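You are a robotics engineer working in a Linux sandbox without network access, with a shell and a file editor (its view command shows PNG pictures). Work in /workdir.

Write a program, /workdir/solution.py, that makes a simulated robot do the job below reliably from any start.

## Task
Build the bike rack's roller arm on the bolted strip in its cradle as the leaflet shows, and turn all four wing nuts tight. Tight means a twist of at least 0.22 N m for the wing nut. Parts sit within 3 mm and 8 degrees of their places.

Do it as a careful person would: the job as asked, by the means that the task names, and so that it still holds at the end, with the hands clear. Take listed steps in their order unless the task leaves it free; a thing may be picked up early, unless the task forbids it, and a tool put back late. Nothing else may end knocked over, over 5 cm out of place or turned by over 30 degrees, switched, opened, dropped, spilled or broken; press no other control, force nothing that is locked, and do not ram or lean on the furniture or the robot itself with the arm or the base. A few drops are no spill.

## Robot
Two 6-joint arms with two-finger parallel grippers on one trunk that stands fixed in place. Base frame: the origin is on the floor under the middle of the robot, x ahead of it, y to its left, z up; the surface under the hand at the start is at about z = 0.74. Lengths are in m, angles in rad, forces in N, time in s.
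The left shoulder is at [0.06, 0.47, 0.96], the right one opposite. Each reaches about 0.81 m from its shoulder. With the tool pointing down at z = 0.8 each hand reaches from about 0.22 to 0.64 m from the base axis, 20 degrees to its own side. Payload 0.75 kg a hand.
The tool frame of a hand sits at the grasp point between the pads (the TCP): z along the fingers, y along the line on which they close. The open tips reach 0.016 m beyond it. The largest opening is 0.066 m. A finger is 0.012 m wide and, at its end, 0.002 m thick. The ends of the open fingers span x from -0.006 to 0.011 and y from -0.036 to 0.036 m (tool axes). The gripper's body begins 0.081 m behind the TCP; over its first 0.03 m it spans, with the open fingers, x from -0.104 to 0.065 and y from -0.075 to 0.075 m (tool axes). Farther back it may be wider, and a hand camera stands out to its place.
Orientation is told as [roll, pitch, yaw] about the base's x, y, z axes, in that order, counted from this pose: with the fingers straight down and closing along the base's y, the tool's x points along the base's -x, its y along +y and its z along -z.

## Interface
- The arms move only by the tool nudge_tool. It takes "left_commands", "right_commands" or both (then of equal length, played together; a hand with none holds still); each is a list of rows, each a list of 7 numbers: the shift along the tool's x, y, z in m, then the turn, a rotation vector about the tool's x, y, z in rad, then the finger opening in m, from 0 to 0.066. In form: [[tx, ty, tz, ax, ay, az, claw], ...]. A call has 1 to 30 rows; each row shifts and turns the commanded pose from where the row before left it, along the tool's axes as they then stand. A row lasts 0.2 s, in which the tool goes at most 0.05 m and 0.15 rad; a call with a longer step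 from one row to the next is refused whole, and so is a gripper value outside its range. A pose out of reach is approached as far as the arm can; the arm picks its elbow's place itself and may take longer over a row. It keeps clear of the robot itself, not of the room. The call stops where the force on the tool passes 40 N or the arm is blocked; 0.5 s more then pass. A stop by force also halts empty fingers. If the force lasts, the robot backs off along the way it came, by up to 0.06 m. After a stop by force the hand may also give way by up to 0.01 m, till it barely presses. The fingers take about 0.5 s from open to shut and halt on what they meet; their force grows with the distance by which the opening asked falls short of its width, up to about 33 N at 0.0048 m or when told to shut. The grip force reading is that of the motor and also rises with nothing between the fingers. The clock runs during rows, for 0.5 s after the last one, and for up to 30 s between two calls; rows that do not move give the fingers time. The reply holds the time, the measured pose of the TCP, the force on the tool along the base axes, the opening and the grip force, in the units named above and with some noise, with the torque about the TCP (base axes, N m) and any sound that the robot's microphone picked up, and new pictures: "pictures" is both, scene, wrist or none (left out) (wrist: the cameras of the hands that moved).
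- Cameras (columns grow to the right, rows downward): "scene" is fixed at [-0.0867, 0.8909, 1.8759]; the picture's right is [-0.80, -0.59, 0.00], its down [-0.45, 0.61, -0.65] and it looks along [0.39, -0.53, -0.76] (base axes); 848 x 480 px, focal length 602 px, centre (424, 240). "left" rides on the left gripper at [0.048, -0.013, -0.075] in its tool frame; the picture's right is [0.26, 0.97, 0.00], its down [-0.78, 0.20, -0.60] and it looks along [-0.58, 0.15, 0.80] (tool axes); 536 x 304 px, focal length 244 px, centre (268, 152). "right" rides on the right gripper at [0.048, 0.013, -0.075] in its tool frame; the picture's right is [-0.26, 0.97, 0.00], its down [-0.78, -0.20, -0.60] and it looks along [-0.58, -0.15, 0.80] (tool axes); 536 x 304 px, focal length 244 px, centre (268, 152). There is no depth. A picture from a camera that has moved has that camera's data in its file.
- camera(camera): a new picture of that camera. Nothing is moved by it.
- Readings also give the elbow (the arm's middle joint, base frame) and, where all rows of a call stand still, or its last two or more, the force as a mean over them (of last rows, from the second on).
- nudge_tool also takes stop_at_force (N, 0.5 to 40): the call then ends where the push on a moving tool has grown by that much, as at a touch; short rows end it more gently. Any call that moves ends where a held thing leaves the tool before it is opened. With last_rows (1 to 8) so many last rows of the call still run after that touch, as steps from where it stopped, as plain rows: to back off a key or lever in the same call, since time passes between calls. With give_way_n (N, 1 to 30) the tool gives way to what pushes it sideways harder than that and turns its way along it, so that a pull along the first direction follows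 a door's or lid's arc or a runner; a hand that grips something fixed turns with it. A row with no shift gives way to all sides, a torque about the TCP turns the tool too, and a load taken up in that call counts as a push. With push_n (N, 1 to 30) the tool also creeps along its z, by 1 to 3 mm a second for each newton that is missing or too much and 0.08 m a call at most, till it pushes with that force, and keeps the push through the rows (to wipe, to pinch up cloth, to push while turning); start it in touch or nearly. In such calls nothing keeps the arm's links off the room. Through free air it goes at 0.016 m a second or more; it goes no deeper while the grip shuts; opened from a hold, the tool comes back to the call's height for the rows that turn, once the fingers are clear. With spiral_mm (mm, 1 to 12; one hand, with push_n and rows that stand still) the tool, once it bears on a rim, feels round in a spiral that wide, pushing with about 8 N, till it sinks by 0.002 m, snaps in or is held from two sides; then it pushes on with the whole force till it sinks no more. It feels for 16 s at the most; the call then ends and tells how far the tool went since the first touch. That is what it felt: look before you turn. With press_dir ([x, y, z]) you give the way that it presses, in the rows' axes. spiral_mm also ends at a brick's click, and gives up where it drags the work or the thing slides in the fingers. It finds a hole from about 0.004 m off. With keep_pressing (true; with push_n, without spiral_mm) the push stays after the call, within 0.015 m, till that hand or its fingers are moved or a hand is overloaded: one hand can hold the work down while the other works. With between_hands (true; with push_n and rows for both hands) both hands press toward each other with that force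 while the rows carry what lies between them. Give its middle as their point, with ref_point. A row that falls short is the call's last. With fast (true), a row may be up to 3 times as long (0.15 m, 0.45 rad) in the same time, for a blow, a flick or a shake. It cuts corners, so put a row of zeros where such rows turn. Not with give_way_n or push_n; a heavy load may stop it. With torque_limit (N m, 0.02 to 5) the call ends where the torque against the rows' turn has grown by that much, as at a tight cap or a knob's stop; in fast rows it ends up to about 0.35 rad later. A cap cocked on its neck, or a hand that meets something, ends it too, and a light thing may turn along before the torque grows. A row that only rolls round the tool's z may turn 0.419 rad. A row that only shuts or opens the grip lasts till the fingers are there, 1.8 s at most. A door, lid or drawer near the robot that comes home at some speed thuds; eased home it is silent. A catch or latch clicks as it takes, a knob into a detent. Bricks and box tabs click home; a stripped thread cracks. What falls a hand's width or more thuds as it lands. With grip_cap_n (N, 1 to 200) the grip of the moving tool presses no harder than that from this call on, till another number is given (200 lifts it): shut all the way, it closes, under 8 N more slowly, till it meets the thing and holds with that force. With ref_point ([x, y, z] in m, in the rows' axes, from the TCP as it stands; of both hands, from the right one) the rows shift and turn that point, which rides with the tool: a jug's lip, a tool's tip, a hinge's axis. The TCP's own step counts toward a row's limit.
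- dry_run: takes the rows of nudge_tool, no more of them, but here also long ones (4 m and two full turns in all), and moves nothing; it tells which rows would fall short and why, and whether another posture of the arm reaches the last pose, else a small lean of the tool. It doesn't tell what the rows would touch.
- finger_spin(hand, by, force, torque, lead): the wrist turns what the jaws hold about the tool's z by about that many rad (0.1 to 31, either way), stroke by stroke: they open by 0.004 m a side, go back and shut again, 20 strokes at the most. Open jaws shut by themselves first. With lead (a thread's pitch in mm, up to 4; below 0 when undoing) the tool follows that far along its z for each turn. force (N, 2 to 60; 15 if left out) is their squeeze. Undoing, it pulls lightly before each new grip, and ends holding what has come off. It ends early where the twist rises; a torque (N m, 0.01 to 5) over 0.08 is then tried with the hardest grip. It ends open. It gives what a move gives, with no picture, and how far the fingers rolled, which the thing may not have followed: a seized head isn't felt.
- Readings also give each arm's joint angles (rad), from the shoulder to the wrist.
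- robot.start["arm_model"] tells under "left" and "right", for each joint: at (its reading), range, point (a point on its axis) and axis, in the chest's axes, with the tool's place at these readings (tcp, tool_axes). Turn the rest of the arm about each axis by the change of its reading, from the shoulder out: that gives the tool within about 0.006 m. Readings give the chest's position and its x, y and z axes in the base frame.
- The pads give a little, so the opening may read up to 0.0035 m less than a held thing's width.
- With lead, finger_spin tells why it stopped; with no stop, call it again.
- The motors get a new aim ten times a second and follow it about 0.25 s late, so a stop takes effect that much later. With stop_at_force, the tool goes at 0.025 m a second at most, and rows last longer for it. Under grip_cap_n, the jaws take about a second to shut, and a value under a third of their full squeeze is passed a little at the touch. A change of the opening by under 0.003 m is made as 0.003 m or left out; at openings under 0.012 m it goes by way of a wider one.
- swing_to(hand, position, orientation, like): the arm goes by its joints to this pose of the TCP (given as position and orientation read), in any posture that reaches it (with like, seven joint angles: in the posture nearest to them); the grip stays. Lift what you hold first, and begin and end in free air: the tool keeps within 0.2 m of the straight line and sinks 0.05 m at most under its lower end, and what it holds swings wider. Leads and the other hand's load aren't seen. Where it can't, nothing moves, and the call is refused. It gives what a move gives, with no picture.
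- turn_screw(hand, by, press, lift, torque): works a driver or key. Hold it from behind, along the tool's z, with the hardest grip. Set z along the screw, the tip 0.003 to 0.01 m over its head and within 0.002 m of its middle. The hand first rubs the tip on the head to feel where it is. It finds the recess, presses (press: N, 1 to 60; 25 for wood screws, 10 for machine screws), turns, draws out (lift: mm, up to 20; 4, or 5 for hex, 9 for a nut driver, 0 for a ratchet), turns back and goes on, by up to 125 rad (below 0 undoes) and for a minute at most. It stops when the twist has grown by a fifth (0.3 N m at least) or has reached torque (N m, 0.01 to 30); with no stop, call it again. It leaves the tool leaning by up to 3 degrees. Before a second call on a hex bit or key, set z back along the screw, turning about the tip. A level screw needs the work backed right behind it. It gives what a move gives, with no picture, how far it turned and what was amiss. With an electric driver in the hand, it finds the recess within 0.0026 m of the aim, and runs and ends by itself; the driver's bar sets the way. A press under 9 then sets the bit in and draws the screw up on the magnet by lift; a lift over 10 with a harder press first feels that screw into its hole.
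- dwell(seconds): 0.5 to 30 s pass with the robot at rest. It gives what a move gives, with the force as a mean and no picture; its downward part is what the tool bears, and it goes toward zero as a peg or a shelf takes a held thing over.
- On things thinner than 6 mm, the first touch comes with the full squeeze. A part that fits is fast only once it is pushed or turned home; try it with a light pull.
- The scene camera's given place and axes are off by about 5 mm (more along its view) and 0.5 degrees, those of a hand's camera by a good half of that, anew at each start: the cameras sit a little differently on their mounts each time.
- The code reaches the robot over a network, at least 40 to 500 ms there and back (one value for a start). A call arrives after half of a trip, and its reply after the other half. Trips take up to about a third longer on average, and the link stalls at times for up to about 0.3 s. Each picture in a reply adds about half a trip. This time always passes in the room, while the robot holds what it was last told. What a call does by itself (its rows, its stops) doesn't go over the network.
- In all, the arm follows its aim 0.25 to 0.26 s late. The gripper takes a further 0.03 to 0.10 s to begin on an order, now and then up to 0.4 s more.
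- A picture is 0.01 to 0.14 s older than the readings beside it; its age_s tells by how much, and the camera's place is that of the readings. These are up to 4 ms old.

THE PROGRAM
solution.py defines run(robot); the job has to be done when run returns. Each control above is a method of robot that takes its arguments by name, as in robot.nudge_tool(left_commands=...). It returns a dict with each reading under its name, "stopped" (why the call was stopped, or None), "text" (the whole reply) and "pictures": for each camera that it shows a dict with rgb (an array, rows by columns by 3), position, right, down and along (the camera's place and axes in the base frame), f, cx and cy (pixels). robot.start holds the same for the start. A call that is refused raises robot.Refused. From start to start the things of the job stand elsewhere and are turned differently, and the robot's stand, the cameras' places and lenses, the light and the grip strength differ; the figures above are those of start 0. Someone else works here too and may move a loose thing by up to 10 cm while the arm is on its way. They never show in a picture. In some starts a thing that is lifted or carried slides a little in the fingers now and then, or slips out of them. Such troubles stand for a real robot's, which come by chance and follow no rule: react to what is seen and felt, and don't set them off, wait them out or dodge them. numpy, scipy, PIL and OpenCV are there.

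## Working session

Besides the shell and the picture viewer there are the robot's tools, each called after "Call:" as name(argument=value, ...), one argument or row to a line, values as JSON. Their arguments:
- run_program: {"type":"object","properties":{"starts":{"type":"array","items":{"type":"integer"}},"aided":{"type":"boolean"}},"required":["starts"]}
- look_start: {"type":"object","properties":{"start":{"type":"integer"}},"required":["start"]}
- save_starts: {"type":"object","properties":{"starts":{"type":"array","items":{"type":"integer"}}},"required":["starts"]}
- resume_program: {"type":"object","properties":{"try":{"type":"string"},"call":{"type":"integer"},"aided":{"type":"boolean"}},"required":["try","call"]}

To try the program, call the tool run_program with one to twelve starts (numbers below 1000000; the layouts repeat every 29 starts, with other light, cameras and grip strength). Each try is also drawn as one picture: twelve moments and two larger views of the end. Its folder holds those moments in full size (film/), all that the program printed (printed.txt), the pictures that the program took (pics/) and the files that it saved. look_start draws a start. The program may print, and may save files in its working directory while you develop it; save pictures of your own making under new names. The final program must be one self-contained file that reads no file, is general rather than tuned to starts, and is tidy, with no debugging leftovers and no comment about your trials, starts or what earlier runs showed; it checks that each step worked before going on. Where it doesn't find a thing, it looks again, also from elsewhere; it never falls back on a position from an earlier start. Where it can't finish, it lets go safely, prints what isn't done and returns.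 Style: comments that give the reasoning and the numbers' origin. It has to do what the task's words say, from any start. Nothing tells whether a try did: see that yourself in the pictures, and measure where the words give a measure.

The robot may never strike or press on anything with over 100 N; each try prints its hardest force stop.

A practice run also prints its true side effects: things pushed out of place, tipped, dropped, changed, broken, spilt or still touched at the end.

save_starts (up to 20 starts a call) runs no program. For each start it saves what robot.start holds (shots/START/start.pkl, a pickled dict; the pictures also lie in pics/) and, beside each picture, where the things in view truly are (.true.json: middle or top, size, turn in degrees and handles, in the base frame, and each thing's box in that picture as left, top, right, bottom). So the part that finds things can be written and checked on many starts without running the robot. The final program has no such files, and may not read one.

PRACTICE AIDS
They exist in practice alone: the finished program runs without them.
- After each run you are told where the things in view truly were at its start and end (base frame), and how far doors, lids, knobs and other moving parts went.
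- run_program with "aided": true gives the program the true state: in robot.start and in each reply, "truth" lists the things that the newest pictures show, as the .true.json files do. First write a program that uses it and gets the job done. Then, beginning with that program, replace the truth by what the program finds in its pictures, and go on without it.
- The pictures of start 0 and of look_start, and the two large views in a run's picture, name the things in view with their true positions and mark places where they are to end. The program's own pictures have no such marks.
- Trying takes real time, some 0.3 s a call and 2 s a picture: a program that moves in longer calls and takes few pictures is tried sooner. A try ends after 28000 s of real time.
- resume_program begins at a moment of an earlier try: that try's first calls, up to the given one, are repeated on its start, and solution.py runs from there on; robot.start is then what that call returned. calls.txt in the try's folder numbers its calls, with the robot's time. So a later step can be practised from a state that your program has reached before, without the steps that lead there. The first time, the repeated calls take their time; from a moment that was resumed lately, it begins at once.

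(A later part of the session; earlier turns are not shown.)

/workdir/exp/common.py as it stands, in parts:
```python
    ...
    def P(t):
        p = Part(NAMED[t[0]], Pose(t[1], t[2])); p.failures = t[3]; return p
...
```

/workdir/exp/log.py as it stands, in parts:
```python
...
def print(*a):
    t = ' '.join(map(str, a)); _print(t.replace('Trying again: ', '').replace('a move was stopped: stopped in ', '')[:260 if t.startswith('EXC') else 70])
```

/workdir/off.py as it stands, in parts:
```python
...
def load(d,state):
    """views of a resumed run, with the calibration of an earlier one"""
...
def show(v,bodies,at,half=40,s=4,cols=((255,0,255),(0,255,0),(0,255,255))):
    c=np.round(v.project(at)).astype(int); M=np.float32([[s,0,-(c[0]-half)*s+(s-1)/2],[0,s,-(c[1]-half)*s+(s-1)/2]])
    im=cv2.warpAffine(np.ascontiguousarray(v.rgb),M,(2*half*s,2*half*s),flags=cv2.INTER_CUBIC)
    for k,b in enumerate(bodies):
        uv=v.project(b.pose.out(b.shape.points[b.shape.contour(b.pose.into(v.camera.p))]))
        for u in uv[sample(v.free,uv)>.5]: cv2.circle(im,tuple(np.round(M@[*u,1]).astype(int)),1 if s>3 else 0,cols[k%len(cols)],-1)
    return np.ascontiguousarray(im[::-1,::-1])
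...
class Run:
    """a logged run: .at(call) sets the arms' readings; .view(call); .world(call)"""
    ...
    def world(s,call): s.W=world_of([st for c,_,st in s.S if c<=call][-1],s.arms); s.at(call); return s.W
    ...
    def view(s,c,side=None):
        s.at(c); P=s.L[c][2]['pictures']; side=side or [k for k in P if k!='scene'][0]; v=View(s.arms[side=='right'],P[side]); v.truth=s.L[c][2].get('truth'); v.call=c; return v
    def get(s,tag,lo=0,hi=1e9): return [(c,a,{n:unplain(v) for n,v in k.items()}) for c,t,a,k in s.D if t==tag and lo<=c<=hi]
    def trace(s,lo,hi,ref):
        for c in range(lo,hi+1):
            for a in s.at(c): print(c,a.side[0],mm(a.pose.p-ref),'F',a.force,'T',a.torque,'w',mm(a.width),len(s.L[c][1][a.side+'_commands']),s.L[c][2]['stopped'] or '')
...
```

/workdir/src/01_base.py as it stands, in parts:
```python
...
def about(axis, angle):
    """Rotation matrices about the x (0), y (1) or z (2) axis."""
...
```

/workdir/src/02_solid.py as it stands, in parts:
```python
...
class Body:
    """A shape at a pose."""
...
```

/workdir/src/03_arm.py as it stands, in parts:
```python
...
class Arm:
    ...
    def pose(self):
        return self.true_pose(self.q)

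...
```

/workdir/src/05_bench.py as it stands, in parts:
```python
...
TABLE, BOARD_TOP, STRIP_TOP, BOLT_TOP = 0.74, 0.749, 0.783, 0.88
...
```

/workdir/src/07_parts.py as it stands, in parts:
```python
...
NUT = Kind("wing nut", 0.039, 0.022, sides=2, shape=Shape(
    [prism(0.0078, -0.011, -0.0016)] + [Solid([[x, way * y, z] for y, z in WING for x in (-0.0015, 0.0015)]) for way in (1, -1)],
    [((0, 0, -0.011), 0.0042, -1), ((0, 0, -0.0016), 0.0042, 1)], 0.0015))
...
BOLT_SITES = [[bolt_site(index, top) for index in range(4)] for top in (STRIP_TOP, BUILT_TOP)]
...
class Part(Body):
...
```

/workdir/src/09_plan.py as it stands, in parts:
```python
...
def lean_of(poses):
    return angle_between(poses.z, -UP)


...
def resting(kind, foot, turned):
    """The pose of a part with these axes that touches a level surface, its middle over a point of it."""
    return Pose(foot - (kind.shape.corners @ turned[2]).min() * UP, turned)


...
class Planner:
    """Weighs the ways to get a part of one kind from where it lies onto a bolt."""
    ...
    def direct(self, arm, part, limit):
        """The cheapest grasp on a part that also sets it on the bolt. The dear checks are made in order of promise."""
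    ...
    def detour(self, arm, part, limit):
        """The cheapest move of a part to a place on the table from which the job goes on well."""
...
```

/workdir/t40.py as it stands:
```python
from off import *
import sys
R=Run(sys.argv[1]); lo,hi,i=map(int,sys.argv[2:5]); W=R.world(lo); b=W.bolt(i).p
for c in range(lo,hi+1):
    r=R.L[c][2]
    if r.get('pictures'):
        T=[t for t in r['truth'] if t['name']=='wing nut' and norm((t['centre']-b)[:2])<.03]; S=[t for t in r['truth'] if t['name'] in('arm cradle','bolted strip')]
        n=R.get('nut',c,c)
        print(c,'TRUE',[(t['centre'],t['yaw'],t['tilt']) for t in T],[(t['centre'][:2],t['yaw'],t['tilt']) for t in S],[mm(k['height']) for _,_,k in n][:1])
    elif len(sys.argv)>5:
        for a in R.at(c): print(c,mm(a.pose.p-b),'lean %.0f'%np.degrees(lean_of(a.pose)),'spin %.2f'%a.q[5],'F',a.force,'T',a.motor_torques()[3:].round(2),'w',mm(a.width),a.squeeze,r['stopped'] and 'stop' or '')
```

```bash
cd /workdir && python3 d.py 024_start2 state; python3 d.py 024_start2 nut,stroke,trouble,astride 560 1110 | cut -c1-150 | head -150
```

```text
[(66, ('washer', 0)), (98, ('washer', 3)), (131, ('short spacer', 2)), (172, ('roller', 0)), (207, ('roller', 3)), (240, ('pulley', 2)), (270, ('washer', 0)), (298, ('washer', 3)), (325, ('short spacer', 2)), (355, ('long spacer', 1)), (389, ('strip',)), (432, ('nut', 0)), (593, ('nut', 3)), (809, ('nut', 1))]
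560 nut 0 share=0.45 count=108 now=[0.2 0.1 0.1][-1 -0 2] height=[5.0]
562 astride off=[-0.0 -1.3 -0.5] spin=-1.23
563 stroke spin=-1.23 2.84 torque=-0.09 stopped=
567 nut 0 share=0.49 count=114 now=[0.2 0.1 0.2][-1 -0 2] height=[4.4]
569 astride off=[-0.1 -0.6 -0.5] spin=-1.23
570 stroke spin=-1.23 2.84 torque=-0.05 stopped=
574 nut 0 share=0.46 count=106 now=[0.2 0.1 0.1][-1 -0 2] height=[3.9]
576 astride off=[0.2 -0.8 0.4] spin=-1.24
577 stroke spin=-1.24 2.85 torque=-0.08 stopped=
581 nut 0 share=0.43 count=108 now=[-0.2 0.2 0.2][0 1 3] height=[3.4]
581 nut 0 share=0.44 count=105 now=[0.1 0.0 -0.0][0 1 6] height=[3.4]
583 astride off=[0.2 -0.7 0.1] spin=-1.29
584 stroke spin=-1.29 2.46 torque=-0.05 stopped=stopped in row 11 (left hand): the torque grew by the amount
593 nut 0 share=0.51 count=108 now=[-0.0 -0.0 0.1][-0 1 4] height=[2.8]
637 nut 3 share=0.48 count=110 now=[0.2 0.4 0.6][-0 -2 -0] height=[7.5]
639 astride off=[-0.3 0.4 0.6] spin=-0.91
640 stroke spin=-0.91 2.84 torque=-0.05 stopped=
644 nut 3 share=0.53 count=110 now=[-0.3 0.3 0.4][-2 -4 1] height=[7.3]
646 astride off=[-1.0 -0.6 1.6] spin=-1.21
647 stroke spin=-1.21 2.84 torque=-0.03 stopped=
653 nut 3 share=0.53 count=109 now=[-0.2 0.3 0.3][-1 -2 -0] height=[6.9]
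655 astride off=[-0.0 1.1 2.7] spin=-1.19
656 stroke spin=-1.19 2.84 torque=-0.08 stopped=
660 nut 3 share=0.47 count=111 now=[-0.8 0.0 -0.2][2 -5 -0] height=[6.5]
662 astride off=[-0.3 0.1 0.6] spin=-1.20
663 stroke spin=-1.20 2.84 torque=-0.08 stopped=
667 nut 3 share=0.51 count=107 now=[-0.2 0.2 0.2][1 -5 1] height=[5.8]
669 astride off=[-0.3 -0.0 0.8] spin=-1.22
670 stroke spin=-1.22 2.84 torque=0.03 stopped=
676 nut 3 share=0.52 count=107 now=[-0.2 0.1 -0.0][-0 -2 0] height=[5.2]
678 astride off=[0.9 0.6 0.9] spin=-1.20
679 stroke spin=-1.20 2.85 torque=-0.06 stopped=
685 nut 3 share=0.52 count=107 now=[-0.2 0.0 -0.2][-1 -2 1] height=[4.6]
687 astride off=[0.7 0.3 -0.1] spin=-1.22
688 stroke spin=-1.22 2.84 torque=0.01 stopped=
692 nut 3 share=0.49 count=108 now=[-0.2 0.0 -0.4][-1 -1 2] height=[3.8]
694 astride off=[0.3 1.2 0.9] spin=-1.23
695 stroke spin=-1.23 2.83 torque=-0.02 stopped=
699 nut 3 share=0.51 count=105 now=[-0.1 0.1 -0.0][-1 -2 1] height=[3.0]
701 astride off=[1.0 1.9 3.7] spin=-1.24
702 stroke spin=-1.24 2.85 torque=-0.06 stopped=
706 nut 3 share=0.52 count=106 now=[-0.7 0.1 -0.1][-0 -2 -0] height=[2.3]
708 astride off=[0.7 0.4 -1.1] spin=-1.19
711 stroke spin=-1.19 2.85 torque=-0.08 stopped=
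717 nut 3 share=0.52 count=103 now=[-0.3 0.2 0.2][-0 -3 2] height=[1.6]
719 astride off=[0.4 1.5 1.7] spin=-1.23
722 stroke spin=-1.23 2.83 torque=-0.10 stopped=
726 nut 3 share=0.52 count=103 now=[-0.5 0.2 0.1][-0 -3 0] height=[1.1]
728 astride off=[0.3 -0.5 0.2] spin=-1.22
731 stroke spin=-1.22 2.81 torque=-0.42 stopped=
735 nut 3 share=0.47 count=103 now=[-0.4 0.3 0.3][-0 -3 3] height=[0.5]
737 astride off=[-1.2 0.9 0.2] spin=-1.28
738 stroke spin=-1.28 -0.35 torque=-0.01 stopped=stopped in row 21 (right hand): the torque grew by the amoun
755 trouble a move was stopped: stopped in row 3 (right hand): the held thing left the tool; the commanded pose is now the measured one
759 nut 3 share=0.59 count=106 now=[-0.4 0.3 0.2][-0 1 -12] height=[0.7]
761 astride off=[-0.7 -0.4 -0.2] spin=-1.04
762 stroke spin=-1.04 -0.09 torque=0.05 stopped=stopped in row 22 (right hand): the torque grew by the amoun
782 nut 3 share=0.44 count=104 now=[1.0 0.0 0.4][0 1 -0] height=[0.8]
782 nut 3 share=0.44 count=104 now=[1.0 0.0 0.4][0 1 -1] height=[0.8]
784 astride off=[0.0 -0.5 0.3] spin=-0.98
785 stroke spin=-0.98 -0.04 torque=-0.00 stopped=stopped in row 21 (right hand): the torque grew by the amoun
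794 trouble a move was stopped: stopped in row 3 (right hand): the held thing left the tool; the commanded pose is now the measured one
798 nut 3 share=0.47 count=104 now=[0.9 0.2 0.6][-1 -0 -1] height=[1.1]
800 astride off=[-1.1 -0.5 -0.4] spin=-0.92
801 stroke spin=-0.92 0.02 torque=-0.05 stopped=stopped in row 22 (right hand): the torque grew by the amoun
809 nut 3 share=0.49 count=139 now=[0.4 -0.8 -0.7][0 1 2] height=[1.4]
821 trouble a move was stopped: stopped in row 1 (right hand): the force on the tool passed its limit at 40 N (the readings are from after the stop); 
926 trouble a move was stopped: stopped in row 1 (right hand): the force on the tool passed its limit at 40 N (the readings are from after the stop); 
1022 nut 1 share=0.55 count=115 now=[-0.1 -0.2 -0.5][-4 -2 2] height=[7.5]
1024 astride off=[-0.1 -0.7 -1.0] spin=-2.47
1025 stroke spin=-2.47 2.84 torque=-0.07 stopped=
1031 nut 1 share=0.40 count=114 now=[0.8 -0.5 0.4][-0 13 -0] height=[6.3]
1031 nut 1 share=0.40 count=114 now=[0.8 -0.5 0.4][-0 13 -0] height=[6.3]
1033 astride off=[1.1 -0.6 -1.5] spin=-1.20
1034 stroke spin=-1.20 2.84 torque=-0.04 stopped=
1040 nut 1 share=0.49 count=122 now=[1.5 -0.2 1.6][1 9 16] height=[5.9]
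1042 astride off=[0.8 1.2 -0.2] spin=-1.49
1043 stroke spin=-1.49 2.84 torque=-0.06 stopped=
1047 trouble a bolt is not to be seen where it was
1055 nut 1 share=0.42 count=114 now=[0.8 -1.0 -0.5][9 7 -1] height=[7.5]
1055 nut 1 share=0.45 count=114 now=[1.1 -1.3 -0.4][4 8 1] height=[7.5]
1057 astride off=[0.6 0.6 0.1] spin=-1.32
1058 stroke spin=-1.32 2.85 torque=-0.04 stopped=
1062 nut 1 share=0.27 count=113 now=[0.0 -0.1 -0.1][-3 6 4] height=[6.6]
1062 nut 1 share=0.33 count=115 now=[0.5 -0.8 -0.3][1 16 10] height=[6.6]
1062 trouble the wing nut is not to be seen on its bolt
1070 nut 1 share=0.48 count=115 now=[0.7 -1.4 -1.3][7 13 6] height=[7.5]
1072 astride off=[1.3 0.3 0.2] spin=-1.49
1073 stroke spin=-1.49 2.84 torque=0.02 stopped=
1077 nut 1 share=0.54 count=115 now=[0.4 0.2 0.6][0 12 4] height=[6.0]
1079 astride off=[-0.0 0.3 2.0] spin=-1.28
1080 stroke spin=-1.28 2.84 torque=-0.10 stopped=
1084 nut 1 share=0.45 count=109 now=[-1.1 0.1 -1.4][-3 11 7] height=[5.8]
1086 astride off=[0.6 0.5 -0.3] spin=-1.32
1087 stroke spin=-1.32 2.84 torque=-0.05 stopped=
1091 nut 1 share=0.38 count=113 now=[0.8 -0.2 0.7][2 1 1] height=[4.3]
1091 nut 1 share=0.38 count=113 now=[0.8 -0.2 0.7][2 1 1] height=[4.3]
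1093 astride off=[0.9 -0.7 0.4] spin=-1.24
1094 stroke spin=-1.24 2.84 torque=-0.03 stopped=
1098 trouble a bolt is not to be seen where it was
1102 trouble a bolt is not to be seen where it was
```

```bash
cd /workdir && python3 t40.py 024_start2 726 810 3 v | cut -c1-170 | awk 'NR<=75'
```

```text
726 TRUE [([0.461, -0.16, 0.881], -72.0, 0)] [([0.466, 0.081], -91.0, 0), ([0.466, 0.08], -91.0, 0)] [np.float64(1.1)]
727 [-8.6  2.6 24.5] lean 0 spin -1.22 F [1.1 0.7 3.4] T [-0.08  0.17 -0.01] w 26.8 0.2 
728 [-7.7  1.  12.2] lean 0 spin -1.22 F [1.2 0.6 2.5] T [-0.08  0.16 -0.06] w 26.8 0.1 
729 [-8.  -1.   8.7] lean 0 spin 0.25 F [ 0.4 -0.6  3.2] T [-0.15 -0.06 -0.19] w 27.3 1.5 
730 [-10.3   0.7   8.4] lean 1 spin 1.73 F [-4.8 -4.   1.3] T [-0.18  0.15 -0.32] w 27.8 2.2 
731 [-11.1   3.    8.1] lean 1 spin 2.81 F [0.9 0.4 3.1] T [-0.11  0.31 -0.42] w 28.1 4.1 
732 [-8.9  0.9  8.2] lean 0 spin 2.26 F [-4.6 -2.   1.8] T [-0.08 -0.06 -0.01] w 26.8 0.0 
733 [-8.7 -0.1 35.5] lean 0 spin 2.25 F [ 0.9  1.  -5.1] T [ 0.03 -0.15  0.01] w 26.8 0.0 
734 [-7.7 -0.4 39.6] lean 0 spin -1.22 F [ 8.7  7.1 -1.5] T [ 0.03  0.06 -0.04] w 26.8 0.1 
735 TRUE [([0.461, -0.161, 0.88], 111.0, 0)] [([0.466, 0.081], -91.0, 0), ([0.466, 0.081], -91.0, 0)] [np.float64(0.5)]
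736 [-6.   1.1 22.4] lean 0 spin -1.28 F [1.2 0.4 3. ] T [0.03 0.2  0.04] w 26.8 0.0 
737 [-9.8  1.9 11.4] lean 0 spin -1.28 F [1.1 1.  4. ] T [ 0.03  0.19 -0.02] w 26.8 0.0 
738 [-10.1   2.7   7.7] lean 0 spin -0.35 F [0.8 0.8 1. ] T [ 0.08  0.19 -0.01] w 27.3 1.7 stop
739 [-10.1   2.8   7.8] lean 0 spin -0.35 F [3.7 2.9 0.1] T [-0.12  0.09 -0.2 ] w 27.3 0.8 
740 [-10.1   2.8   7.8] lean 1 spin -0.34 F [ 0.7  0.8 -0.5] T [-0.1   0.04 -0.25] w 27.3 0.9 
741 [-10.    2.8   7.8] lean 0 spin -0.34 F [1.7 0.6 0.7] T [-0.06  0.11 -0.26] w 27.3 1.6 
742 [-10.    2.8   7.8] lean 1 spin -0.32 F [1.8 0.8 1.2] T [-0.04  0.12 -0.34] w 27.3 2.1 
743 [-9.9  2.8  7.8] lean 1 spin -0.30 F [ 2.3 -0.3  0. ] T [-0.04  0.11 -0.39] w 27.6 1.9 
744 [-9.9  2.7  7.8] lean 1 spin -0.28 F [1.8 0.4 0.5] T [-0.08  0.13 -0.35] w 27.6 2.1 
745 [-9.8  2.7  7.8] lean 1 spin -0.26 F [ 1.1 -0.7 -0.4] T [-0.07  0.06 -0.42] w 27.8 3.7 
746 [-9.6  2.7  7.8] lean 1 spin -0.24 F [6.  3.8 0.8] T [ 0.    0.15 -0.38] w 27.8 3.3 
747 [-9.2  2.8  7.9] lean 1 spin -0.22 F [6.6 2.5 0.3] T [-0.01  0.14 -0.43] w 27.8 3.6 
748 [-9.   2.8  7.8] lean 1 spin -0.20 F [6.4 3.2 1.9] T [-0.01  0.2  -0.37] w 27.8 3.5 
749 [-9.1  2.7  7.9] lean 1 spin -0.19 F [-0.4 -0.8 -1.8] T [-0.35 -0.15 -0.47] w 28.1 3.6 
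750 [-9.4  2.8  7.9] lean 1 spin -0.17 F [5.7 2.3 1. ] T [-0.02  0.12 -0.44] w 28.1 4.1 
751 [-9.2  2.7  7.9] lean 1 spin -0.15 F [4.9 2.9 0.8] T [ 0.01  0.15 -0.41] w 28.1 3.4 
752 [-9.   2.7  7.9] lean 1 spin -0.13 F [6.3 2.9 1. ] T [-0.01  0.16 -0.44] w 28.1 4.0 
753 [-9.1  2.7  7.9] lean 1 spin -0.11 F [-0.5 -0.4 -1.3] T [-0.3  -0.21 -0.45] w 28.1 4.6 
754 [-8.9  2.6  7.9] lean 1 spin -0.09 F [6.5 4.1 1.9] T [-0.    0.15 -0.41] w 28.1 4.8 
755 [-10.1   1.2   8. ] lean 1 spin -0.44 F [ 0.7 -0.1  0.8] T [0.07 0.17 0.06] w 26.8 0.1 stop
756 [-11.    0.5  46. ] lean 1 spin -0.44 F [ 2.2  1.5 -4.3] T [ 0.04 -0.14  0.  ] w 26.8 0.1 
757 [-10.9   0.6  46.5] lean 1 spin -0.44 F [ 2.6  1.1 -4.8] T [ 0.06 -0.18  0.03] w 26.8 0.1 
758 [-11.4   0.5  49.3] lean 1 spin -1.25 F [ 7.5  5.9 -2. ] T [ 0.01  0.15 -0.  ] w 26.8 0.0 
759 TRUE [([0.46, -0.161, 0.88], 97.0, 0)] [([0.466, 0.081], -91.0, 0), ([0.466, 0.081], -91.0, 0)] [np.float64(0.7)]
760 [-7.1  2.8 24.8] lean 0 spin -1.05 F [1.4 0.3 2.8] T [-0.02  0.19 -0.03] w 26.8 0.0 
761 [-8.9  1.5 12.4] lean 0 spin -1.04 F [0.6 1.4 2.8] T [-0.11  0.17 -0.04] w 26.8 0.1 
762 [-8.3 -1.3  9.4] lean 0 spin -0.09 F [-0.5  0.2  0. ] T [0.07 0.08 0.05] w 26.8 0.0 stop
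763 [-8.3 -1.4  9.4] lean 0 spin -0.09 F [-4.8 -3.6 -2.1] T [-0.05 -0.18 -0.08] w 27.0 0.6 
764 [-8.4 -1.4  9.4] lean 0 spin -0.07 F [-3.9 -3.1 -1.4] T [-0.07 -0.24 -0.2 ] w 27.0 0.9 
765 [-8.4 -1.5  9.5] lean 0 spin -0.07 F [-5.9 -6.7 -3.1] T [-0.05 -0.22 -0.27] w 27.3 1.1 
766 [-8.7 -1.8  9.5] lean 0 spin -0.03 F [-5.4 -3.6 -0.9] T [-0.1  -0.21 -0.16] w 27.8 3.2 
767 [-7.7 -2.   9.6] lean 0 spin -0.01 F [-3.5 -2.7 -0.4] T [-0.14 -0.22 -0.17] w 28.1 4.1 
768 [-8.6 -2.4  9.6] lean 0 spin 0.00 F [-7.8 -6.6 -2.3] T [-0.11 -0.19 -0.17] w 28.1 4.7 
769 [-8.  -2.2  9.9] lean 0 spin 0.03 F [-5.6 -4.6 -1.5] T [-0.08 -0.21 -0.17] w 28.3 4.7 
770 [-7.6 -2.3  9.9] lean 0 spin 0.04 F [3.3 1.4 3.3] T [-0.18  0.19 -0.25] w 28.3 5.4 
771 [-7.9 -2.4  9.9] lean 0 spin 0.06 F [-4.9 -4.1 -1.2] T [-0.04 -0.2  -0.22] w 28.6 5.7 
772 [-8.2 -2.6 10. ] lean 0 spin 0.08 F [-4.  -3.8 -1.1] T [-0.2  -0.23 -0.22] w 28.9 6.5 
773 [-7.  -2.9  9.7] lean 0 spin 0.10 F [4.1 2.6 5.7] T [-0.17  0.15 -0.28] w 28.9 6.9 
774 [-6.9 -3.   9.8] lean 0 spin 0.12 F [-0.2 -0.9  2.9] T [-0.05 -0.12 -0.22] w 29.1 7.1 
775 [-6.9 -3.1  9.8] lean 0 spin 0.14 F [ 0.3 -2.1  2. ] T [-0.03 -0.11 -0.27] w 29.1 7.2 
776 [-6.9 -3.2  9.8] lean 0 spin 0.16 F [-0.1 -1.4  2.4] T [-0.09 -0.1  -0.25] w 29.1 7.9 
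777 [-6.8 -3.3  9.9] lean 0 spin 0.18 F [-1.4 -1.2  3.1] T [-0.04 -0.12 -0.24] w 29.4 8.2 
778 [-6.9 -3.4  9.9] lean 0 spin 0.20 F [2.7 0.3 3.1] T [-0.05 -0.   -0.25] w 29.4 7.9 
779 [-7.9 -2.   9.5] lean 0 spin -0.37 F [0.  0.5 0.5] T [-0.09  0.18 -0.  ] w 26.8 0.1 
780 [-8.9 -2.1 33.6] lean 0 spin -0.37 F [ 2.1  1.2 -5. ] T [ 0.08 -0.16 -0.02] w 26.8 0.1 
781 [-8.3 -1.7 36.3] lean 0 spin -0.98 F [ 7.3  4.6 -1.8] T [0.   0.16 0.05] w 26.8 0.0 
782 TRUE [([0.461, -0.16, 0.88], 93.0, 0)] [([0.467, 0.081], -91.0, 0), ([0.466, 0.081], -91.0, 0)] [np.float64(0.8)]
783 [-7.  -0.1 22.8] lean 1 spin -0.99 F [1.1 0.2 3. ] T [-0.1   0.17 -0.03] w 26.8 0.1 
784 [-8.1  1.1 11.2] lean 0 spin -0.98 F [-1.  -1.3  2.5] T [ 0.06 -0.05  0.01] w 26.8 0.0 
785 [-8.8  1.6  8.4] lean 1 spin -0.04 F [1.6 1.5 0.4] T [ 0.06  0.18 -0.  ] w 27.3 1.4 stop
786 [-8.9  1.6  8.4] lean 1 spin -0.03 F [-4.3 -4.3 -0.2] T [-0.1  -0.22 -0.14] w 27.3 0.9 
787 [-8.9  1.6  8.4] lean 1 spin -0.03 F [-2.3 -2.7  0.1] T [-0.13 -0.2  -0.27] w 27.3 1.2 
788 [-8.8  1.6  8.4] lean 1 spin -0.02 F [-2.3 -2.4  0.5] T [-0.09 -0.21 -0.33] w 27.3 1.3 
789 [-8.8  1.6  8.4] lean 1 spin -0.01 F [-2.5 -1.5  0.1] T [-0.06 -0.2  -0.37] w 27.3 1.6 
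790 [-8.8  1.6  8.4] lean 1 spin 0.01 F [-0.8 -3.3  0.6] T [-0.13 -0.15 -0.43] w 27.6 1.7 
791 [-8.8  1.6  8.4] lean 1 spin 0.03 F [-0.9 -1.3  0.2] T [-0.01 -0.15 -0.46] w 27.6 2.3 
792 [-8.8  1.6  8.4] lean 1 spin 0.04 F [-1.5 -2.1 -1.3] T [-0.13 -0.18 -0.5 ] w 27.8 2.5 
793 [-8.8  1.6  8.5] lean 1 spin 0.05 F [-0.8 -2.4 -0.2] T [-0.09 -0.09 -0.64] w 27.8 3.2 
794 [-8.7  1.7  7.9] lean 1 spin -0.37 F [ 1.9  0.  -0.2] T [ 0.07  0.12 -0.  ] w 26.8 0.1 stop
795 [-11.3  -0.4  46.2] lean 1 spin -0.37 F [ 3.4  1.8 -3.7] T [-0.11 -0.08 -0.01] w 26.8 0.0 
796 [-11.3  -0.1  46.7] lean 1 spin -0.37 F [ 0.6  1.3 -4.4] T [-0.09 -0.16  0.04] w 26.8 0.1 
797 [-10.5   0.6  49.4] lean 1 spin -0.93 F [ 0.1  0.3 -2.6] T [-0.05  0.15  0.01] w 26.8 0.1 
798 TRUE [([0.46, -0.16, 0.88], 90.0, 0)] [([0.466, 0.081], -91.0, 0), ([0.466, 0.081], -91.0, 0)] [np.float64(1.1)]
799 [-9.2  2.7 20.2] lean 0 spin -0.92 F [2.7 3.  2.4] T [-0.09  0.14 -0.04] w 26.8 0.0 
800 [-9.4  2.2 12.2] lean 0 spin -0.92 F [1.  1.  3.5] T [-0.09  0.17 -0.03] w 26.8 0.0 
```

```bash
cd /workdir && ls runs/024_start2; cat runs/024_start2/printed.txt | tail -30; python3 - <<'E'
import pickle
L=pickle.load(open('/workdir/runs/024_start2/log.pkl','rb'))
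for t in L[735][2]['truth']: print(t)
print(L[755][2]['text'])
E
```

```text
calls.txt
dbg.pkl
film
film.png
log.pkl
pics
printed.txt
solution.py
Trying again: a move was stopped: stopped in row 3 (right hand): the held thing left the tool; the commanded pose is now the measured one.
Trying again: a move was stopped: stopped in row 3 (right hand): the held thing left the tool; the commanded pose is now the measured one.
Trying again: a move was stopped: stopped in row 1 (right hand): the force on the tool passed its limit at 40 N (the readings are from after the stop); the commanded pose is now the measured one.
Trying again: a move was stopped: stopped in row 1 (right hand): the force on the tool passed its limit at 40 N (the readings are from after the stop); the commanded pose is now the measured one.
Trying again: a bolt is not to be seen where it was.
Trying again: the wing nut is not to be seen on its bolt.
Trying again: a bolt is not to be seen where it was.
Trying again: a bolt is not to be seen where it was.
Traceback (most recent call last):
  File "solution.py", line 2342, in run
    try: main(robot)
         ~~~~^^^^^^^
  File "solution.py", line 2369, in main
    def main(robot): _run(robot)
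                     ~~~~^^^^^^^
  File "solution.py", line 2314, in run
    fitter.fasten(index)
    ~~~~~~~~~~~~~^^^^^^^
  File "solution.py", line 2296, in fasten
    raise Trouble(f"the wing nut on bolt {index + 1} could not be tightened")
<run_path>.Trouble: the wing nut on bolt 2 could not be tightened

{'name': 'top strip', 'centre': [0.466, 0.08, 0.861], 'size': [0.533, 0.038, 0.015], 'yaw': -92.0, 'tilt': 0, 'foot_top_z': [0.854, 0.869]}
{'name': 'rack roller', 'centre': [0.472, 0.321, 0.818], 'size': [0.035, 0.035, 0.06], 'yaw': -67.0, 'tilt': 0, 'foot_top_z': [0.788, 0.848]}
{'name': 'short spacer', 'centre': [0.465, 0.012, 0.797], 'size': [0.038, 0.038, 0.028], 'yaw': 21.0, 'tilt': 0, 'foot_top_z': [0.783, 0.811]}
{'name': 'rack roller', 'centre': [0.461, -0.161, 0.818], 'size': [0.035, 0.035, 0.06], 'yaw': 149.0, 'tilt': 0, 'foot_top_z': [0.788, 0.848]}
{'name': 'nylon washer', 'centre': [0.46, -0.161, 0.85], 'size': [0.024, 0.024, 0.005], 'yaw': -83.0, 'tilt': 0, 'foot_top_z': [0.848, 0.853]}
{'name': 'nylon washer', 'centre': [0.46, -0.16, 0.785], 'size': [0.024, 0.024, 0.005], 'yaw': -89.0, 'tilt': 0, 'foot_top_z': [0.783, 0.788]}
{'name': 'short spacer', 'centre': [0.465, 0.012, 0.839], 'size': [0.038, 0.038, 0.028], 'yaw': 89.0, 'tilt': 0, 'foot_top_z': [0.825, 0.853]}
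{'name': 'rope pulley', 'centre': [0.465, 0.011, 0.818], 'size': [0.05, 0.05, 0.014], 'yaw': 139.0, 'tilt': 0, 'foot_top_z': [0.811, 0.825]}
{'name': 'long spacer', 'centre': [0.466, 0.08, 0.818], 'size': [0.038, 0.038, 0.071], 'yaw': 44.0, 'tilt': 0, 'foot_top_z': [0.783, 0.854]}
{'name': 'wing nut', 'centre': [0.288, 0.498, 0.747], 'size': [0.039, 0.016, 0.022], 'yaw': -101.0, 'tilt': 117, 'foot_top_z': [0.734, 0.759]}
{'name': 'wing nut', 'centre': [0.472, 0.322, 0.88], 'size': [0.039, 0.016, 0.022], 'yaw': -104.0, 'tilt': 0, 'foot_top_z': [0.869, 0.891]}
{'name': 'wing nut', 'centre': [0.461, -0.161, 0.88], 'size': [0.039, 0.016, 0.022], 'yaw': 111.0, 'tilt': 0, 'foot_top_z': [0.869, 0.891]}
{'name': 'wing nut', 'centre': [0.334, -0.316, 0.757], 'size': [0.039, 0.016, 0.022], 'yaw': 172.0, 'tilt': 90, 'foot_top_z': [0.743, 0.77]}
{'name': 'right peg board', 'centre': [0.448, -0.304, 0.752], 'size': [0.125, 0.28, 0.025], 'yaw': -88.0, 'tilt': 0, 'foot_top_z': [0.74, 0.765]}
{'name': 'bolted strip', 'centre': [0.466, 0.081, 0.823], 'size': [0.533, 0.038, 0.119], 'yaw': -91.0, 'tilt': 0, 'foot_top_z': [0.764, 0.883]}
{'name': 'arm cradle', 'centre': [0.466, 0.081, 0.76], 'size': [0.58, 0.075, 0.04], 'yaw': -91.0, 'tilt': 0, 'foot_top_z': [0.74, 0.78]}
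time_s: 1540.5
left_position: [0.2487, 0.464, 1.0521]
left_orientation: [0.091, -0.014, -0.063]
left_force: [0.0, 0.0, 0.7]
left_wrist_torque: [-0.02, -0.01, 0.02]
left_width: 0.0268
left_grasp_force: 0.1
left_joint angles: [0.129, -0.578, 0.0, 2.124, -0.093, 1.587, 0.065]
left_elbow: [-0.053, 0.4851, 1.2441]
right_position: [0.4592, -0.1603, 0.8893]
right_orientation: [0.035, -0.031, 1.066]
right_force: [0.7, -0.1, 0.8]
right_wrist_torque: [-0.06, 0.17, -0.05]
right_width: 0.0268
right_grasp_force: 0.1
right_joint angles: [0.642, 0.586, 0.0, 1.283, 0.047, 1.258, -0.44]
right_elbow: [0.2328, -0.3408, 1.1771]
right joints allow a turn about the tool's z of: [3.491, -2.618]
chest position: [-0.0001, -0.0001, 0.96]
chest axes: [[1.0, 0.0, 0.0], [0.0, 1.0, 0.0], [0.0, 0.0, 1.0]]
stopped in row 3 (right hand): the held thing left the tool; the commanded pose is now the measured one
```

```bash
cd /workdir && python3 d.py 024_start2 bolt 1015 1110 | cut -c1-120; python3 d.py 024_start2 nut 460 594 | cut -c1-120; cat > t41.py <<'E'
from off import *
R=Run('024_start2'); W=R.world(809); ims=[]
for c in (1022,1040,1047,1098):
    v=R.view(c); b=R.get('bolt',c,c)[-1][2]
    ims.append(show(v,[Body(BOLT_SITES[1][1],b['was']),Body(BOLT_SITES[1][1],b['now'])],b['now'].p,half=110,s=2))
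    print([(t['centre'],t['yaw'],t['tilt']) for t in v.truth if t['name'] in('bolted strip','top strip')])
cv2.imwrite('pics/v.png',np.vstack([np.hstack(ims[:2]),np.hstack(ims[2:])])[...,::-1])
E
python3 t41.py
```

```text
1022 bolt 1 share=0.60 count=57 now=[0.9 -0.0 -1.0][-0 0 -1]
1031 bolt 1 share=0.35 count=53 now=[-2.0 0.3 -0.1][0 0 -0]
1040 bolt 1 share=0.37 count=53 now=[-0.9 -0.9 -0.1][0 0 0]
1047 bolt 1 share=0.28 count=75 now=[2.5 -1.4 0.6][-0 -0 -0]
1047 bolt 1 share=0.32 count=57 now=[-2.4 -0.1 0.5][0 0 0]
1052 bolt 1 share=0.43 count=160 now=[-2.4 -1.0 -0.9][0 0 -1]
1055 bolt 1 share=0.40 count=44 now=[-3.1 0.0 0.1][0 0 -0]
1062 bolt 1 share=0.31 count=57 now=[1.0 -0.0 -1.1][0 -0 -1]
1062 bolt 1 share=0.37 count=69 now=[-2.3 2.3 0.7][-0 0 0]
1067 bolt 1 share=0.41 count=160 now=[-2.3 -1.0 -0.6][0 0 -1]
1070 bolt 1 share=0.62 count=39 now=[-2.2 0.6 -0.3][0 0 -0]
1077 bolt 1 share=0.31 count=58 now=[-0.0 -0.7 -0.3][0 -0 -0]
1077 bolt 1 share=0.66 count=47 now=[0.3 0.3 -2.3][0 -0 -1]
1084 bolt 1 share=0.35 count=74 now=[1.3 -1.5 0.2][0 -0 -0]
1091 bolt 1 share=0.36 count=54 now=[-2.9 0.0 -0.2][0 0 0]
1098 bolt 1 share=0.34 count=56 now=[-1.7 -0.0 0.1][-0 0 0]
1098 bolt 1 share=0.23 count=102 now=[-2.1 5.7 0.9][-0 -0 0]
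1102 bolt 1 share=0.22 count=50 now=[1.4 -0.0 -0.4][0 -0 -0]
1102 bolt 1 share=0.35 count=82 now=[-1.7 2.5 0.5][-0 0 0]
495 nut 0 share=0.48 count=115 now=[0.2 0.8 0.6][-1 2 -0] height=[7.5]
504 nut 0 share=0.52 count=115 now=[0.3 0.6 1.1][-2 3 1] height=[7.0]
511 nut 0 share=0.53 count=114 now=[0.3 0.4 1.0][-5 2 2] height=[7.1]
518 nut 0 share=0.53 count=115 now=[0.2 0.4 0.9][-4 2 3] height=[7.1]
525 nut 0 share=0.51 count=115 now=[0.2 0.3 0.7][-3 1 4] height=[7.0]
532 nut 0 share=0.49 count=115 now=[0.3 0.3 0.7][-2 2 3] height=[6.8]
539 nut 0 share=0.48 count=115 now=[0.2 0.2 0.5][-2 3 2] height=[6.6]
546 nut 0 share=0.43 count=115 now=[0.0 0.2 0.4][-2 3 2] height=[6.2]
546 nut 0 share=0.48 count=115 now=[0.4 -0.2 -0.2][0 2 7] height=[6.2]
553 nut 0 share=0.49 count=114 now=[0.2 0.1 0.3][2 1 2] height=[5.5]
560 nut 0 share=0.45 count=108 now=[0.2 0.1 0.1][-1 -0 2] height=[5.0]
567 nut 0 share=0.49 count=114 now=[0.2 0.1 0.2][-1 -0 2] height=[4.4]
574 nut 0 share=0.46 count=106 now=[0.2 0.1 0.1][-1 -0 2] height=[3.9]
581 nut 0 share=0.43 count=108 now=[-0.2 0.2 0.2][0 1 3] height=[3.4]
581 nut 0 share=0.44 count=105 now=[0.1 0.0 -0.0][0 1 6] height=[3.4]
593 nut 0 share=0.51 count=108 now=[-0.0 -0.0 0.1][-0 1 4] height=[2.8]
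[([0.466, 0.077, 0.861], -92.0, 0), ([0.467, 0.078, 0.823], -91.0, 0)]
[([0.466, 0.077, 0.861], -92.0, 0), ([0.466, 0.078, 0.823], -91.0, 0)]
[([0.466, 0.077, 0.861], -92.0, 0), ([0.466, 0.078, 0.823], -91.0, 0)]
[([0.466, 0.077, 0.861], -92.0, 0), ([0.466, 0.078, 0.823], -91.0, 0)]
```

View /workdir/pics/v.png

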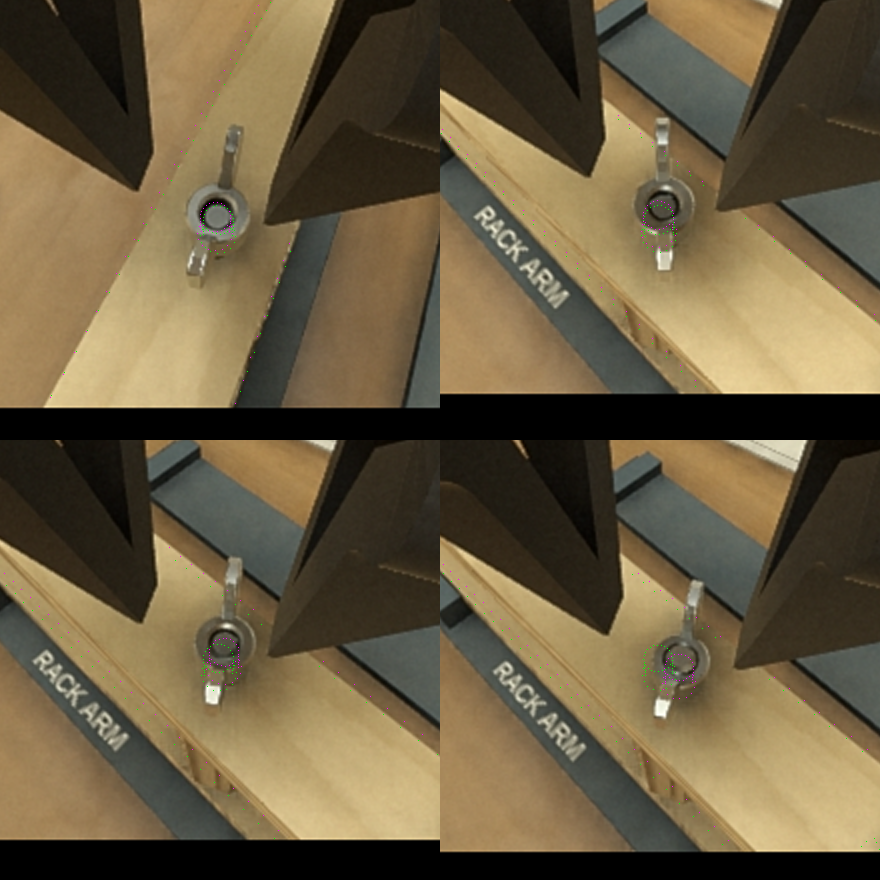

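```bash
cd /workdir && python3 d.py 024_start2 move,closed,"at grasp",trouble,recognise 809 1015 | cut -c1-190; cat > t42.py <<'E'
from off import *
R=Run('024_start2'); W=R.world(809)
for lo,hi in ((817,822),(922,927)):
    t=R.get('at grasp',lo,hi)[0][2]['tool']; print('lean',np.degrees(lean_of(t)),'ytilt',np.degrees(np.arcsin(t.R[2,1])),t.p)
    R.trace(lo,hi,t.p)
    print([ (t['centre'],t['yaw'],t['tilt']) for c in range(lo-4,lo+1) for t in R.L[c][2].get('truth',[]) if R.L[c][2].get('pictures') and ('nut' in t['name'] or 'board' in t['name'])])
E
python3 t42.py | cut -c1-230
```

```text
809 move wing nut 1 right cost=1.86 at=[0.328 -0.321 0.756]t98 stop=[0.359 0.025 0.753]t14 tool=[0.329 -0.308 0.765]t149
814 recognise wing nut scores=0.45 0.41 shares=0.45 0.44 now=[2.2 2.3 -0.2][0 1 0] [2.3 2.4 1.0][2 3 -0]
820 at grasp off=[0.1 -0.1 -0.1] tool=[0.332 -0.305 0.765]t149
821 trouble a move was stopped: stopped in row 1 (right hand): the force on the tool passed its limit at 40 N (the readings are from after the stop); the commanded pose is now the measured o
823 move wing nut 1 right cost=2.85 at=[0.330 -0.319 0.756]t98 stop=[0.359 0.025 0.753]t14 tool=[0.332 -0.305 0.765]t149
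826 recognise wing nut scores=0.00 -0.03 shares=0.05 0.06 now=[2.8 3.5 -0.1][-0 -0 1] [2.6 -2.3 0.8][-1 1 3]
834 move wing nut 1 right cost=2.20 at=[0.308 -0.354 0.757]t90 stop=[0.359 0.025 0.753]t14 tool=[0.305 -0.359 0.767]t150
837 recognise wing nut scores=0.34 0.33 shares=0.40 0.50 now=[-3.5 -9.1 -0.6][-2 -0 -4] [-1.5 -2.8 -5.4][-7 -11 -8]
837 move wing nut 1 right cost=2.82 at=[0.304 -0.363 0.756]t90 stop=[0.359 0.025 0.753]t26 tool=[0.300 -0.371 0.766]t172
842 recognise wing nut scores=0.40 0.49 shares=0.40 0.72 now=[6.7 7.3 -0.0][-1 1 -1] [3.6 8.8 -8.6][-4 -5 5]
842 move wing nut 1 right cost=3.38 at=[0.308 -0.354 0.756]t90 stop=[0.358 -0.175 0.748]t100 tool=[0.313 -0.348 0.768]t170
845 recognise wing nut scores=0.50 0.46 shares=0.50 0.69 now=[-0.5 2.2 -0.5][-2 -2 -1] [0.1 0.3 -6.6][-2 -2 1]
851 at grasp off=[0.4 0.3 3.7] tool=[0.312 -0.345 0.768]t170
852 closed width=[9.4] expected=[16.0]
866 recognise wing nut scores=0.54 0.60 shares=0.57 0.64 now=[-0.5 0.9 -0.0][0 -6 3] [-0.0 1.6 -1.6][-5 -11 0]
866 move wing nut 1 left cost=4.05 at=[0.289 0.494 0.746]t119 stop=[0.360 0.175 0.750]t107 tool=[0.293 0.498 0.762]t158
870 recognise wing nut scores=0.63 0.61 shares=0.63 0.64 now=[-0.3 1.7 -0.1][2 3 0] [-0.3 1.7 -0.8][3 5 1]
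876 at grasp off=[0.3 1.4 3.4] tool=[0.294 0.499 0.763]t160
877 closed width=[9.6] expected=[16.0]
891 recognise wing nut scores=0.33 0.52 shares=0.37 0.61 now=[5.1 -1.9 -0.0][-0 1 7] [5.6 -4.9 -7.7][24 10 4]
891 move wing nut 1 left cost=4.60 at=[0.363 0.171 0.746]t119 stop=[0.309 0.076 0.747]t119 tool=[0.357 0.173 0.759]t180
894 recognise wing nut scores=0.38 0.32 shares=0.58 0.55 now=[-0.9 2.3 -0.2][1 -0 1] [-0.8 1.8 1.3][2 0 1]
899 at grasp off=[-1.6 0.2 1.3] tool=[0.356 0.175 0.759]t179
900 closed width=[10.7] expected=[16.0]
914 recognise wing nut scores=0.24 0.46 shares=0.26 0.51 now=[-1.6 -3.8 0.0][0 -2 8] [0.2 -5.6 -1.0][14 27 7]
914 move wing nut 1 right cost=4.84 at=[0.359 -0.172 0.747]t90 stop=[0.309 -0.074 0.748]t90 tool=[0.352 -0.177 0.757]t170
919 recognise wing nut scores=0.51 0.44 shares=0.51 0.47 now=[-1.1 -1.3 0.0][2 2 0] [-0.7 -0.7 2.0][-1 -1 0]
925 at grasp off=[-1.4 0.8 -1.4] tool=[0.351 -0.179 0.756]t168
926 trouble a move was stopped: stopped in row 1 (right hand): the force on the tool passed its limit at 40 N (the readings are from after the stop); the commanded pose is now the measured o
928 move wing nut 1 right cost=5.82 at=[0.358 -0.174 0.747]t90 stop=[0.309 -0.074 0.748]t90 tool=[0.351 -0.174 0.757]t170
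933 recognise wing nut scores=0.69 0.64 shares=0.73 0.70 now=[1.9 2.5 0.2][3 -1 -1] [1.7 1.3 2.4][-0 -3 -2]
940 at grasp off=[-0.1 -2.4 -1.4] tool=[0.353 -0.172 0.757]t167
941 closed width=[9.9] expected=[16.0]
953 recognise wing nut scores=0.73 0.74 shares=0.73 0.77 now=[1.3 0.5 0.2][2 3 2] [1.5 0.5 0.8][4 8 3]
953 move wing nut 1 left cost=2.94 at=[0.308 -0.077 0.747]t90 stop=None tool=[0.309 -0.066 0.758]t127
957 recognise wing nut scores=0.46 0.42 shares=0.66 0.65 now=[1.4 -2.4 0.3][-1 3 3] [1.2 -0.4 0.9][-1 4 1]
963 at grasp off=[-0.8 0.9 0.3] tool=[0.310 -0.068 0.760]t127
964 closed width=[37.4] expected=[39.0]
lean 30.63687090406155 ytilt -0.8863129362678415 [ 0.3316 -0.3052  0.765 ]
817 r [0.3 4.1 5.8] F [0.9 1.4 2.9] T [-0.1   0.12 -0.1 ] w 50.7 2 
818 r [0.6 0.4 2.3] F [1.8 2.3 2.5] T [-0.12  0.13 -0.11] w 50.7 1 
819 r [-0.3 -0.1  0.8] F [1.2 1.3 2.8] T [-0.11  0.14 -0.13] w 50.7 1 
820 r [0.1 0.  0.2] F [-4.6 -4.  13.3] T [0.06 0.23 0.12] w 51.0 2 
821 r [-1.1  1.9  0.2] F [0.6 2.6 6.4] T [-0.23  0.08  0.03] w 0.0 1 stopped in row 1 (right hand): the force on the tool passed its limit at 40 N (the readings are from after the stop); the commanded pose is now the measured one
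822 r [-1.   1.6  0.3] F [1.4 1.1 0.8] T [-0.04  0.01  0.02] w 12.0 1 
[([0.288, 0.498, 0.747], -101.0, 117), ([0.472, 0.322, 0.88], -104.0, 0), ([0.46, -0.16, 0.88], 90.0, 0), ([0.334, -0.316, 0.757], 172.0, 90), ([0.448, -0.304, 0.752], -88.0, 0), ([0.45, 0.468, 0.751], -90.0, 0)]
lean 11.93852702502698 ytilt 2.0851588388946878e-17 [ 0.3514 -0.1786  0.7563]
922 r [ 0.  -1.   7.2] F [1.4 1.  3. ] T [-0.13  0.11  0.07] w 28.1 2 
923 r [-1.3 -2.3  2.2] F [-3.9 -4.1  2.8] T [-0.06  0.11 -0.02] w 28.1 1 
924 r [-0.2 -1.6  1.1] F [-7.6 -8.   9.9] T [-0.1   0.17 -0.08] w 27.3 1 
925 r [ 0.8 -1.7  1. ] F [-14.8 -15.3  27.2] T [-0.18 -0.19 -0.25] w 26.0 2 
926 r [4.4 0.1 1.6] F [ 4.6  3.2 -1. ] T [-0.05  0.03  0.06] w 19.8 1 stopped in row 1 (right hand): the force on the tool passed its limit at 40 N (the readings are from after the stop); the commanded pose is now the measured one
927 r [1.9 0.3 1. ] F [1.7 1.3 2.7] T [0.   0.12 0.  ] w 12.0 1 
[([0.312, 0.076, 0.748], -88.0, 90), ([0.472, 0.322, 0.88], -104.0, 0), ([0.46, -0.16, 0.88], 90.0, 0), ([0.36, -0.168, 0.748], 92.0, 90), ([0.467, -0.304, 0.752], -87.0, 0)]
```

```bash
cd /workdir && cat > t43.py <<'E'
from off import *
R=Run('024_start2'); W=R.world(809)
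M=R.get('move',860,960)
W.loose=[]
for c,a,k in M:
    p=Part(NUT,k['at']); W.loose=[p]; P=Planner(W,NUT,1); t=time.time()
    print(c,p.pose.p,'z',p.pose.z,'wing',p.pose.R[:,1],[(w.__name__,[round(w(arm,p,9).cost,2) for arm in W.arms]) for w in (P.direct,P.detour,P.rescue)],round(time.time()-t,1))
E
python3 t43.py
```

```text
866 [0.2886 0.4943 0.746 ] z [-0.8583  0.1731 -0.4831] wing [-0.2092 -0.9777  0.0212] [('direct', [9, 9]), ('detour', [9, 9]), ('rescue', [np.float64(4.05), 9])] 9.4
891 [0.3633 0.171  0.7461] z [ 0.8732  0.0781 -0.4811] wing [-0.0997  0.9948 -0.0193] [('direct', [9, 9]), ('detour', [9, 9]), ('rescue', [np.float64(3.1), np.float64(4.64)])] 7.4
914 [ 0.3587 -0.1722  0.7472] z [0.9999 0.0142 0.    ] wing [-0.0137  0.9646  0.2634] [('direct', [9, 9]), ('detour', [9, 9]), ('rescue', [np.float64(4.8), np.float64(3.14)])] 9.1
928 [ 0.3575 -0.1735  0.7471] z [ 0.9997  0.0225 -0.    ] wing [-0.0215  0.955   0.2959] [('direct', [9, 9]), ('detour', [9, 9]), ('rescue', [np.float64(4.93), np.float64(3.12)])] 3.1
953 [ 0.3085 -0.0767  0.7473] z [-0.0526  0.9986  0.    ] wing [-0.968  -0.0509  0.2457] [('direct', [np.float64(1.74), 9]), ('detour', [np.float64(2.58), np.float64(2.37)]), ('rescue', [np.float64(3.68), np.float64(3.16)])] 12.1
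```

```bash
cd /workdir && cat > t44.py <<'E'
from off import *
import sys
R=Run('024_start2'); W=R.world(809); W.loose=[]
P=Planner(W,NUT,int(sys.argv[1]))
for foot in ([.309,.13,TABLE],[.359,-.17,TABLE]):
  for tilt,roll in ((np.pi/2,.3),(2.04,0)):
    out=[]
    for yaw in range(0,360,45):
        p=Part(NUT,resting(NUT,np.array(foot),about(2,np.radians(yaw))@about(1,tilt)@about(2,roll))); W.loose=[p]
        d=min(P.direct(arm,p,5).cost for arm in W.arms); e=min(P.detour(arm,p,min(d,5)).cost for arm in W.arms)
        out.append('%d:%.1f/%.1f'%(yaw,d,e))
    print(foot[:2],round(tilt,1),*out,flush=True)
E
(python3 t44.py 1 > /tmp/a.txt &  python3 t44.py 3 > /tmp/b.txt; wait); cat /tmp/a.txt /tmp/b.txt
```

```text
[0.309, 0.13] 1.6 0:5.0/3.2 45:5.0/3.0 90:5.0/3.0 135:5.0/3.5 180:5.0/3.2 225:5.0/3.2 270:5.0/3.0 315:5.0/3.0
[0.309, 0.13] 2.0 0:5.0/5.0 45:5.0/2.8 90:5.0/2.3 135:5.0/5.0 180:5.0/5.0 225:5.0/5.0 270:5.0/2.3 315:5.0/5.0
[0.359, -0.17] 1.6 0:5.0/5.0 45:5.0/5.0 90:5.0/5.0 135:5.0/3.0 180:5.0/3.0 225:5.0/3.5 270:5.0/3.0 315:5.0/3.0
[0.359, -0.17] 2.0 0:5.0/5.0 45:5.0/5.0 90:5.0/2.3 135:5.0/2.4 180:5.0/2.4 225:5.0/5.0 270:5.0/2.3 315:5.0/5.0
[0.309, 0.13] 1.6 0:5.0/3.2 45:5.0/2.9 90:5.0/2.9 135:5.0/3.5 180:5.0/3.2 225:5.0/3.2 270:5.0/2.9 315:5.0/2.9
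[0.309, 0.13] 2.0 0:5.0/5.0 45:5.0/2.8 90:5.0/2.3 135:5.0/5.0 180:5.0/5.0 225:5.0/5.0 270:5.0/2.3 315:5.0/5.0
[0.359, -0.17] 1.6 0:5.0/5.0 45:5.0/5.0 90:5.0/5.0 135:5.0/2.9 180:5.0/2.9 225:5.0/3.5 270:5.0/3.0 315:5.0/2.9
[0.359, -0.17] 2.0 0:5.0/5.0 45:5.0/5.0 90:5.0/2.3 135:5.0/2.4 180:5.0/2.4 225:5.0/5.0 270:5.0/2.3 315:5.0/5.0
```

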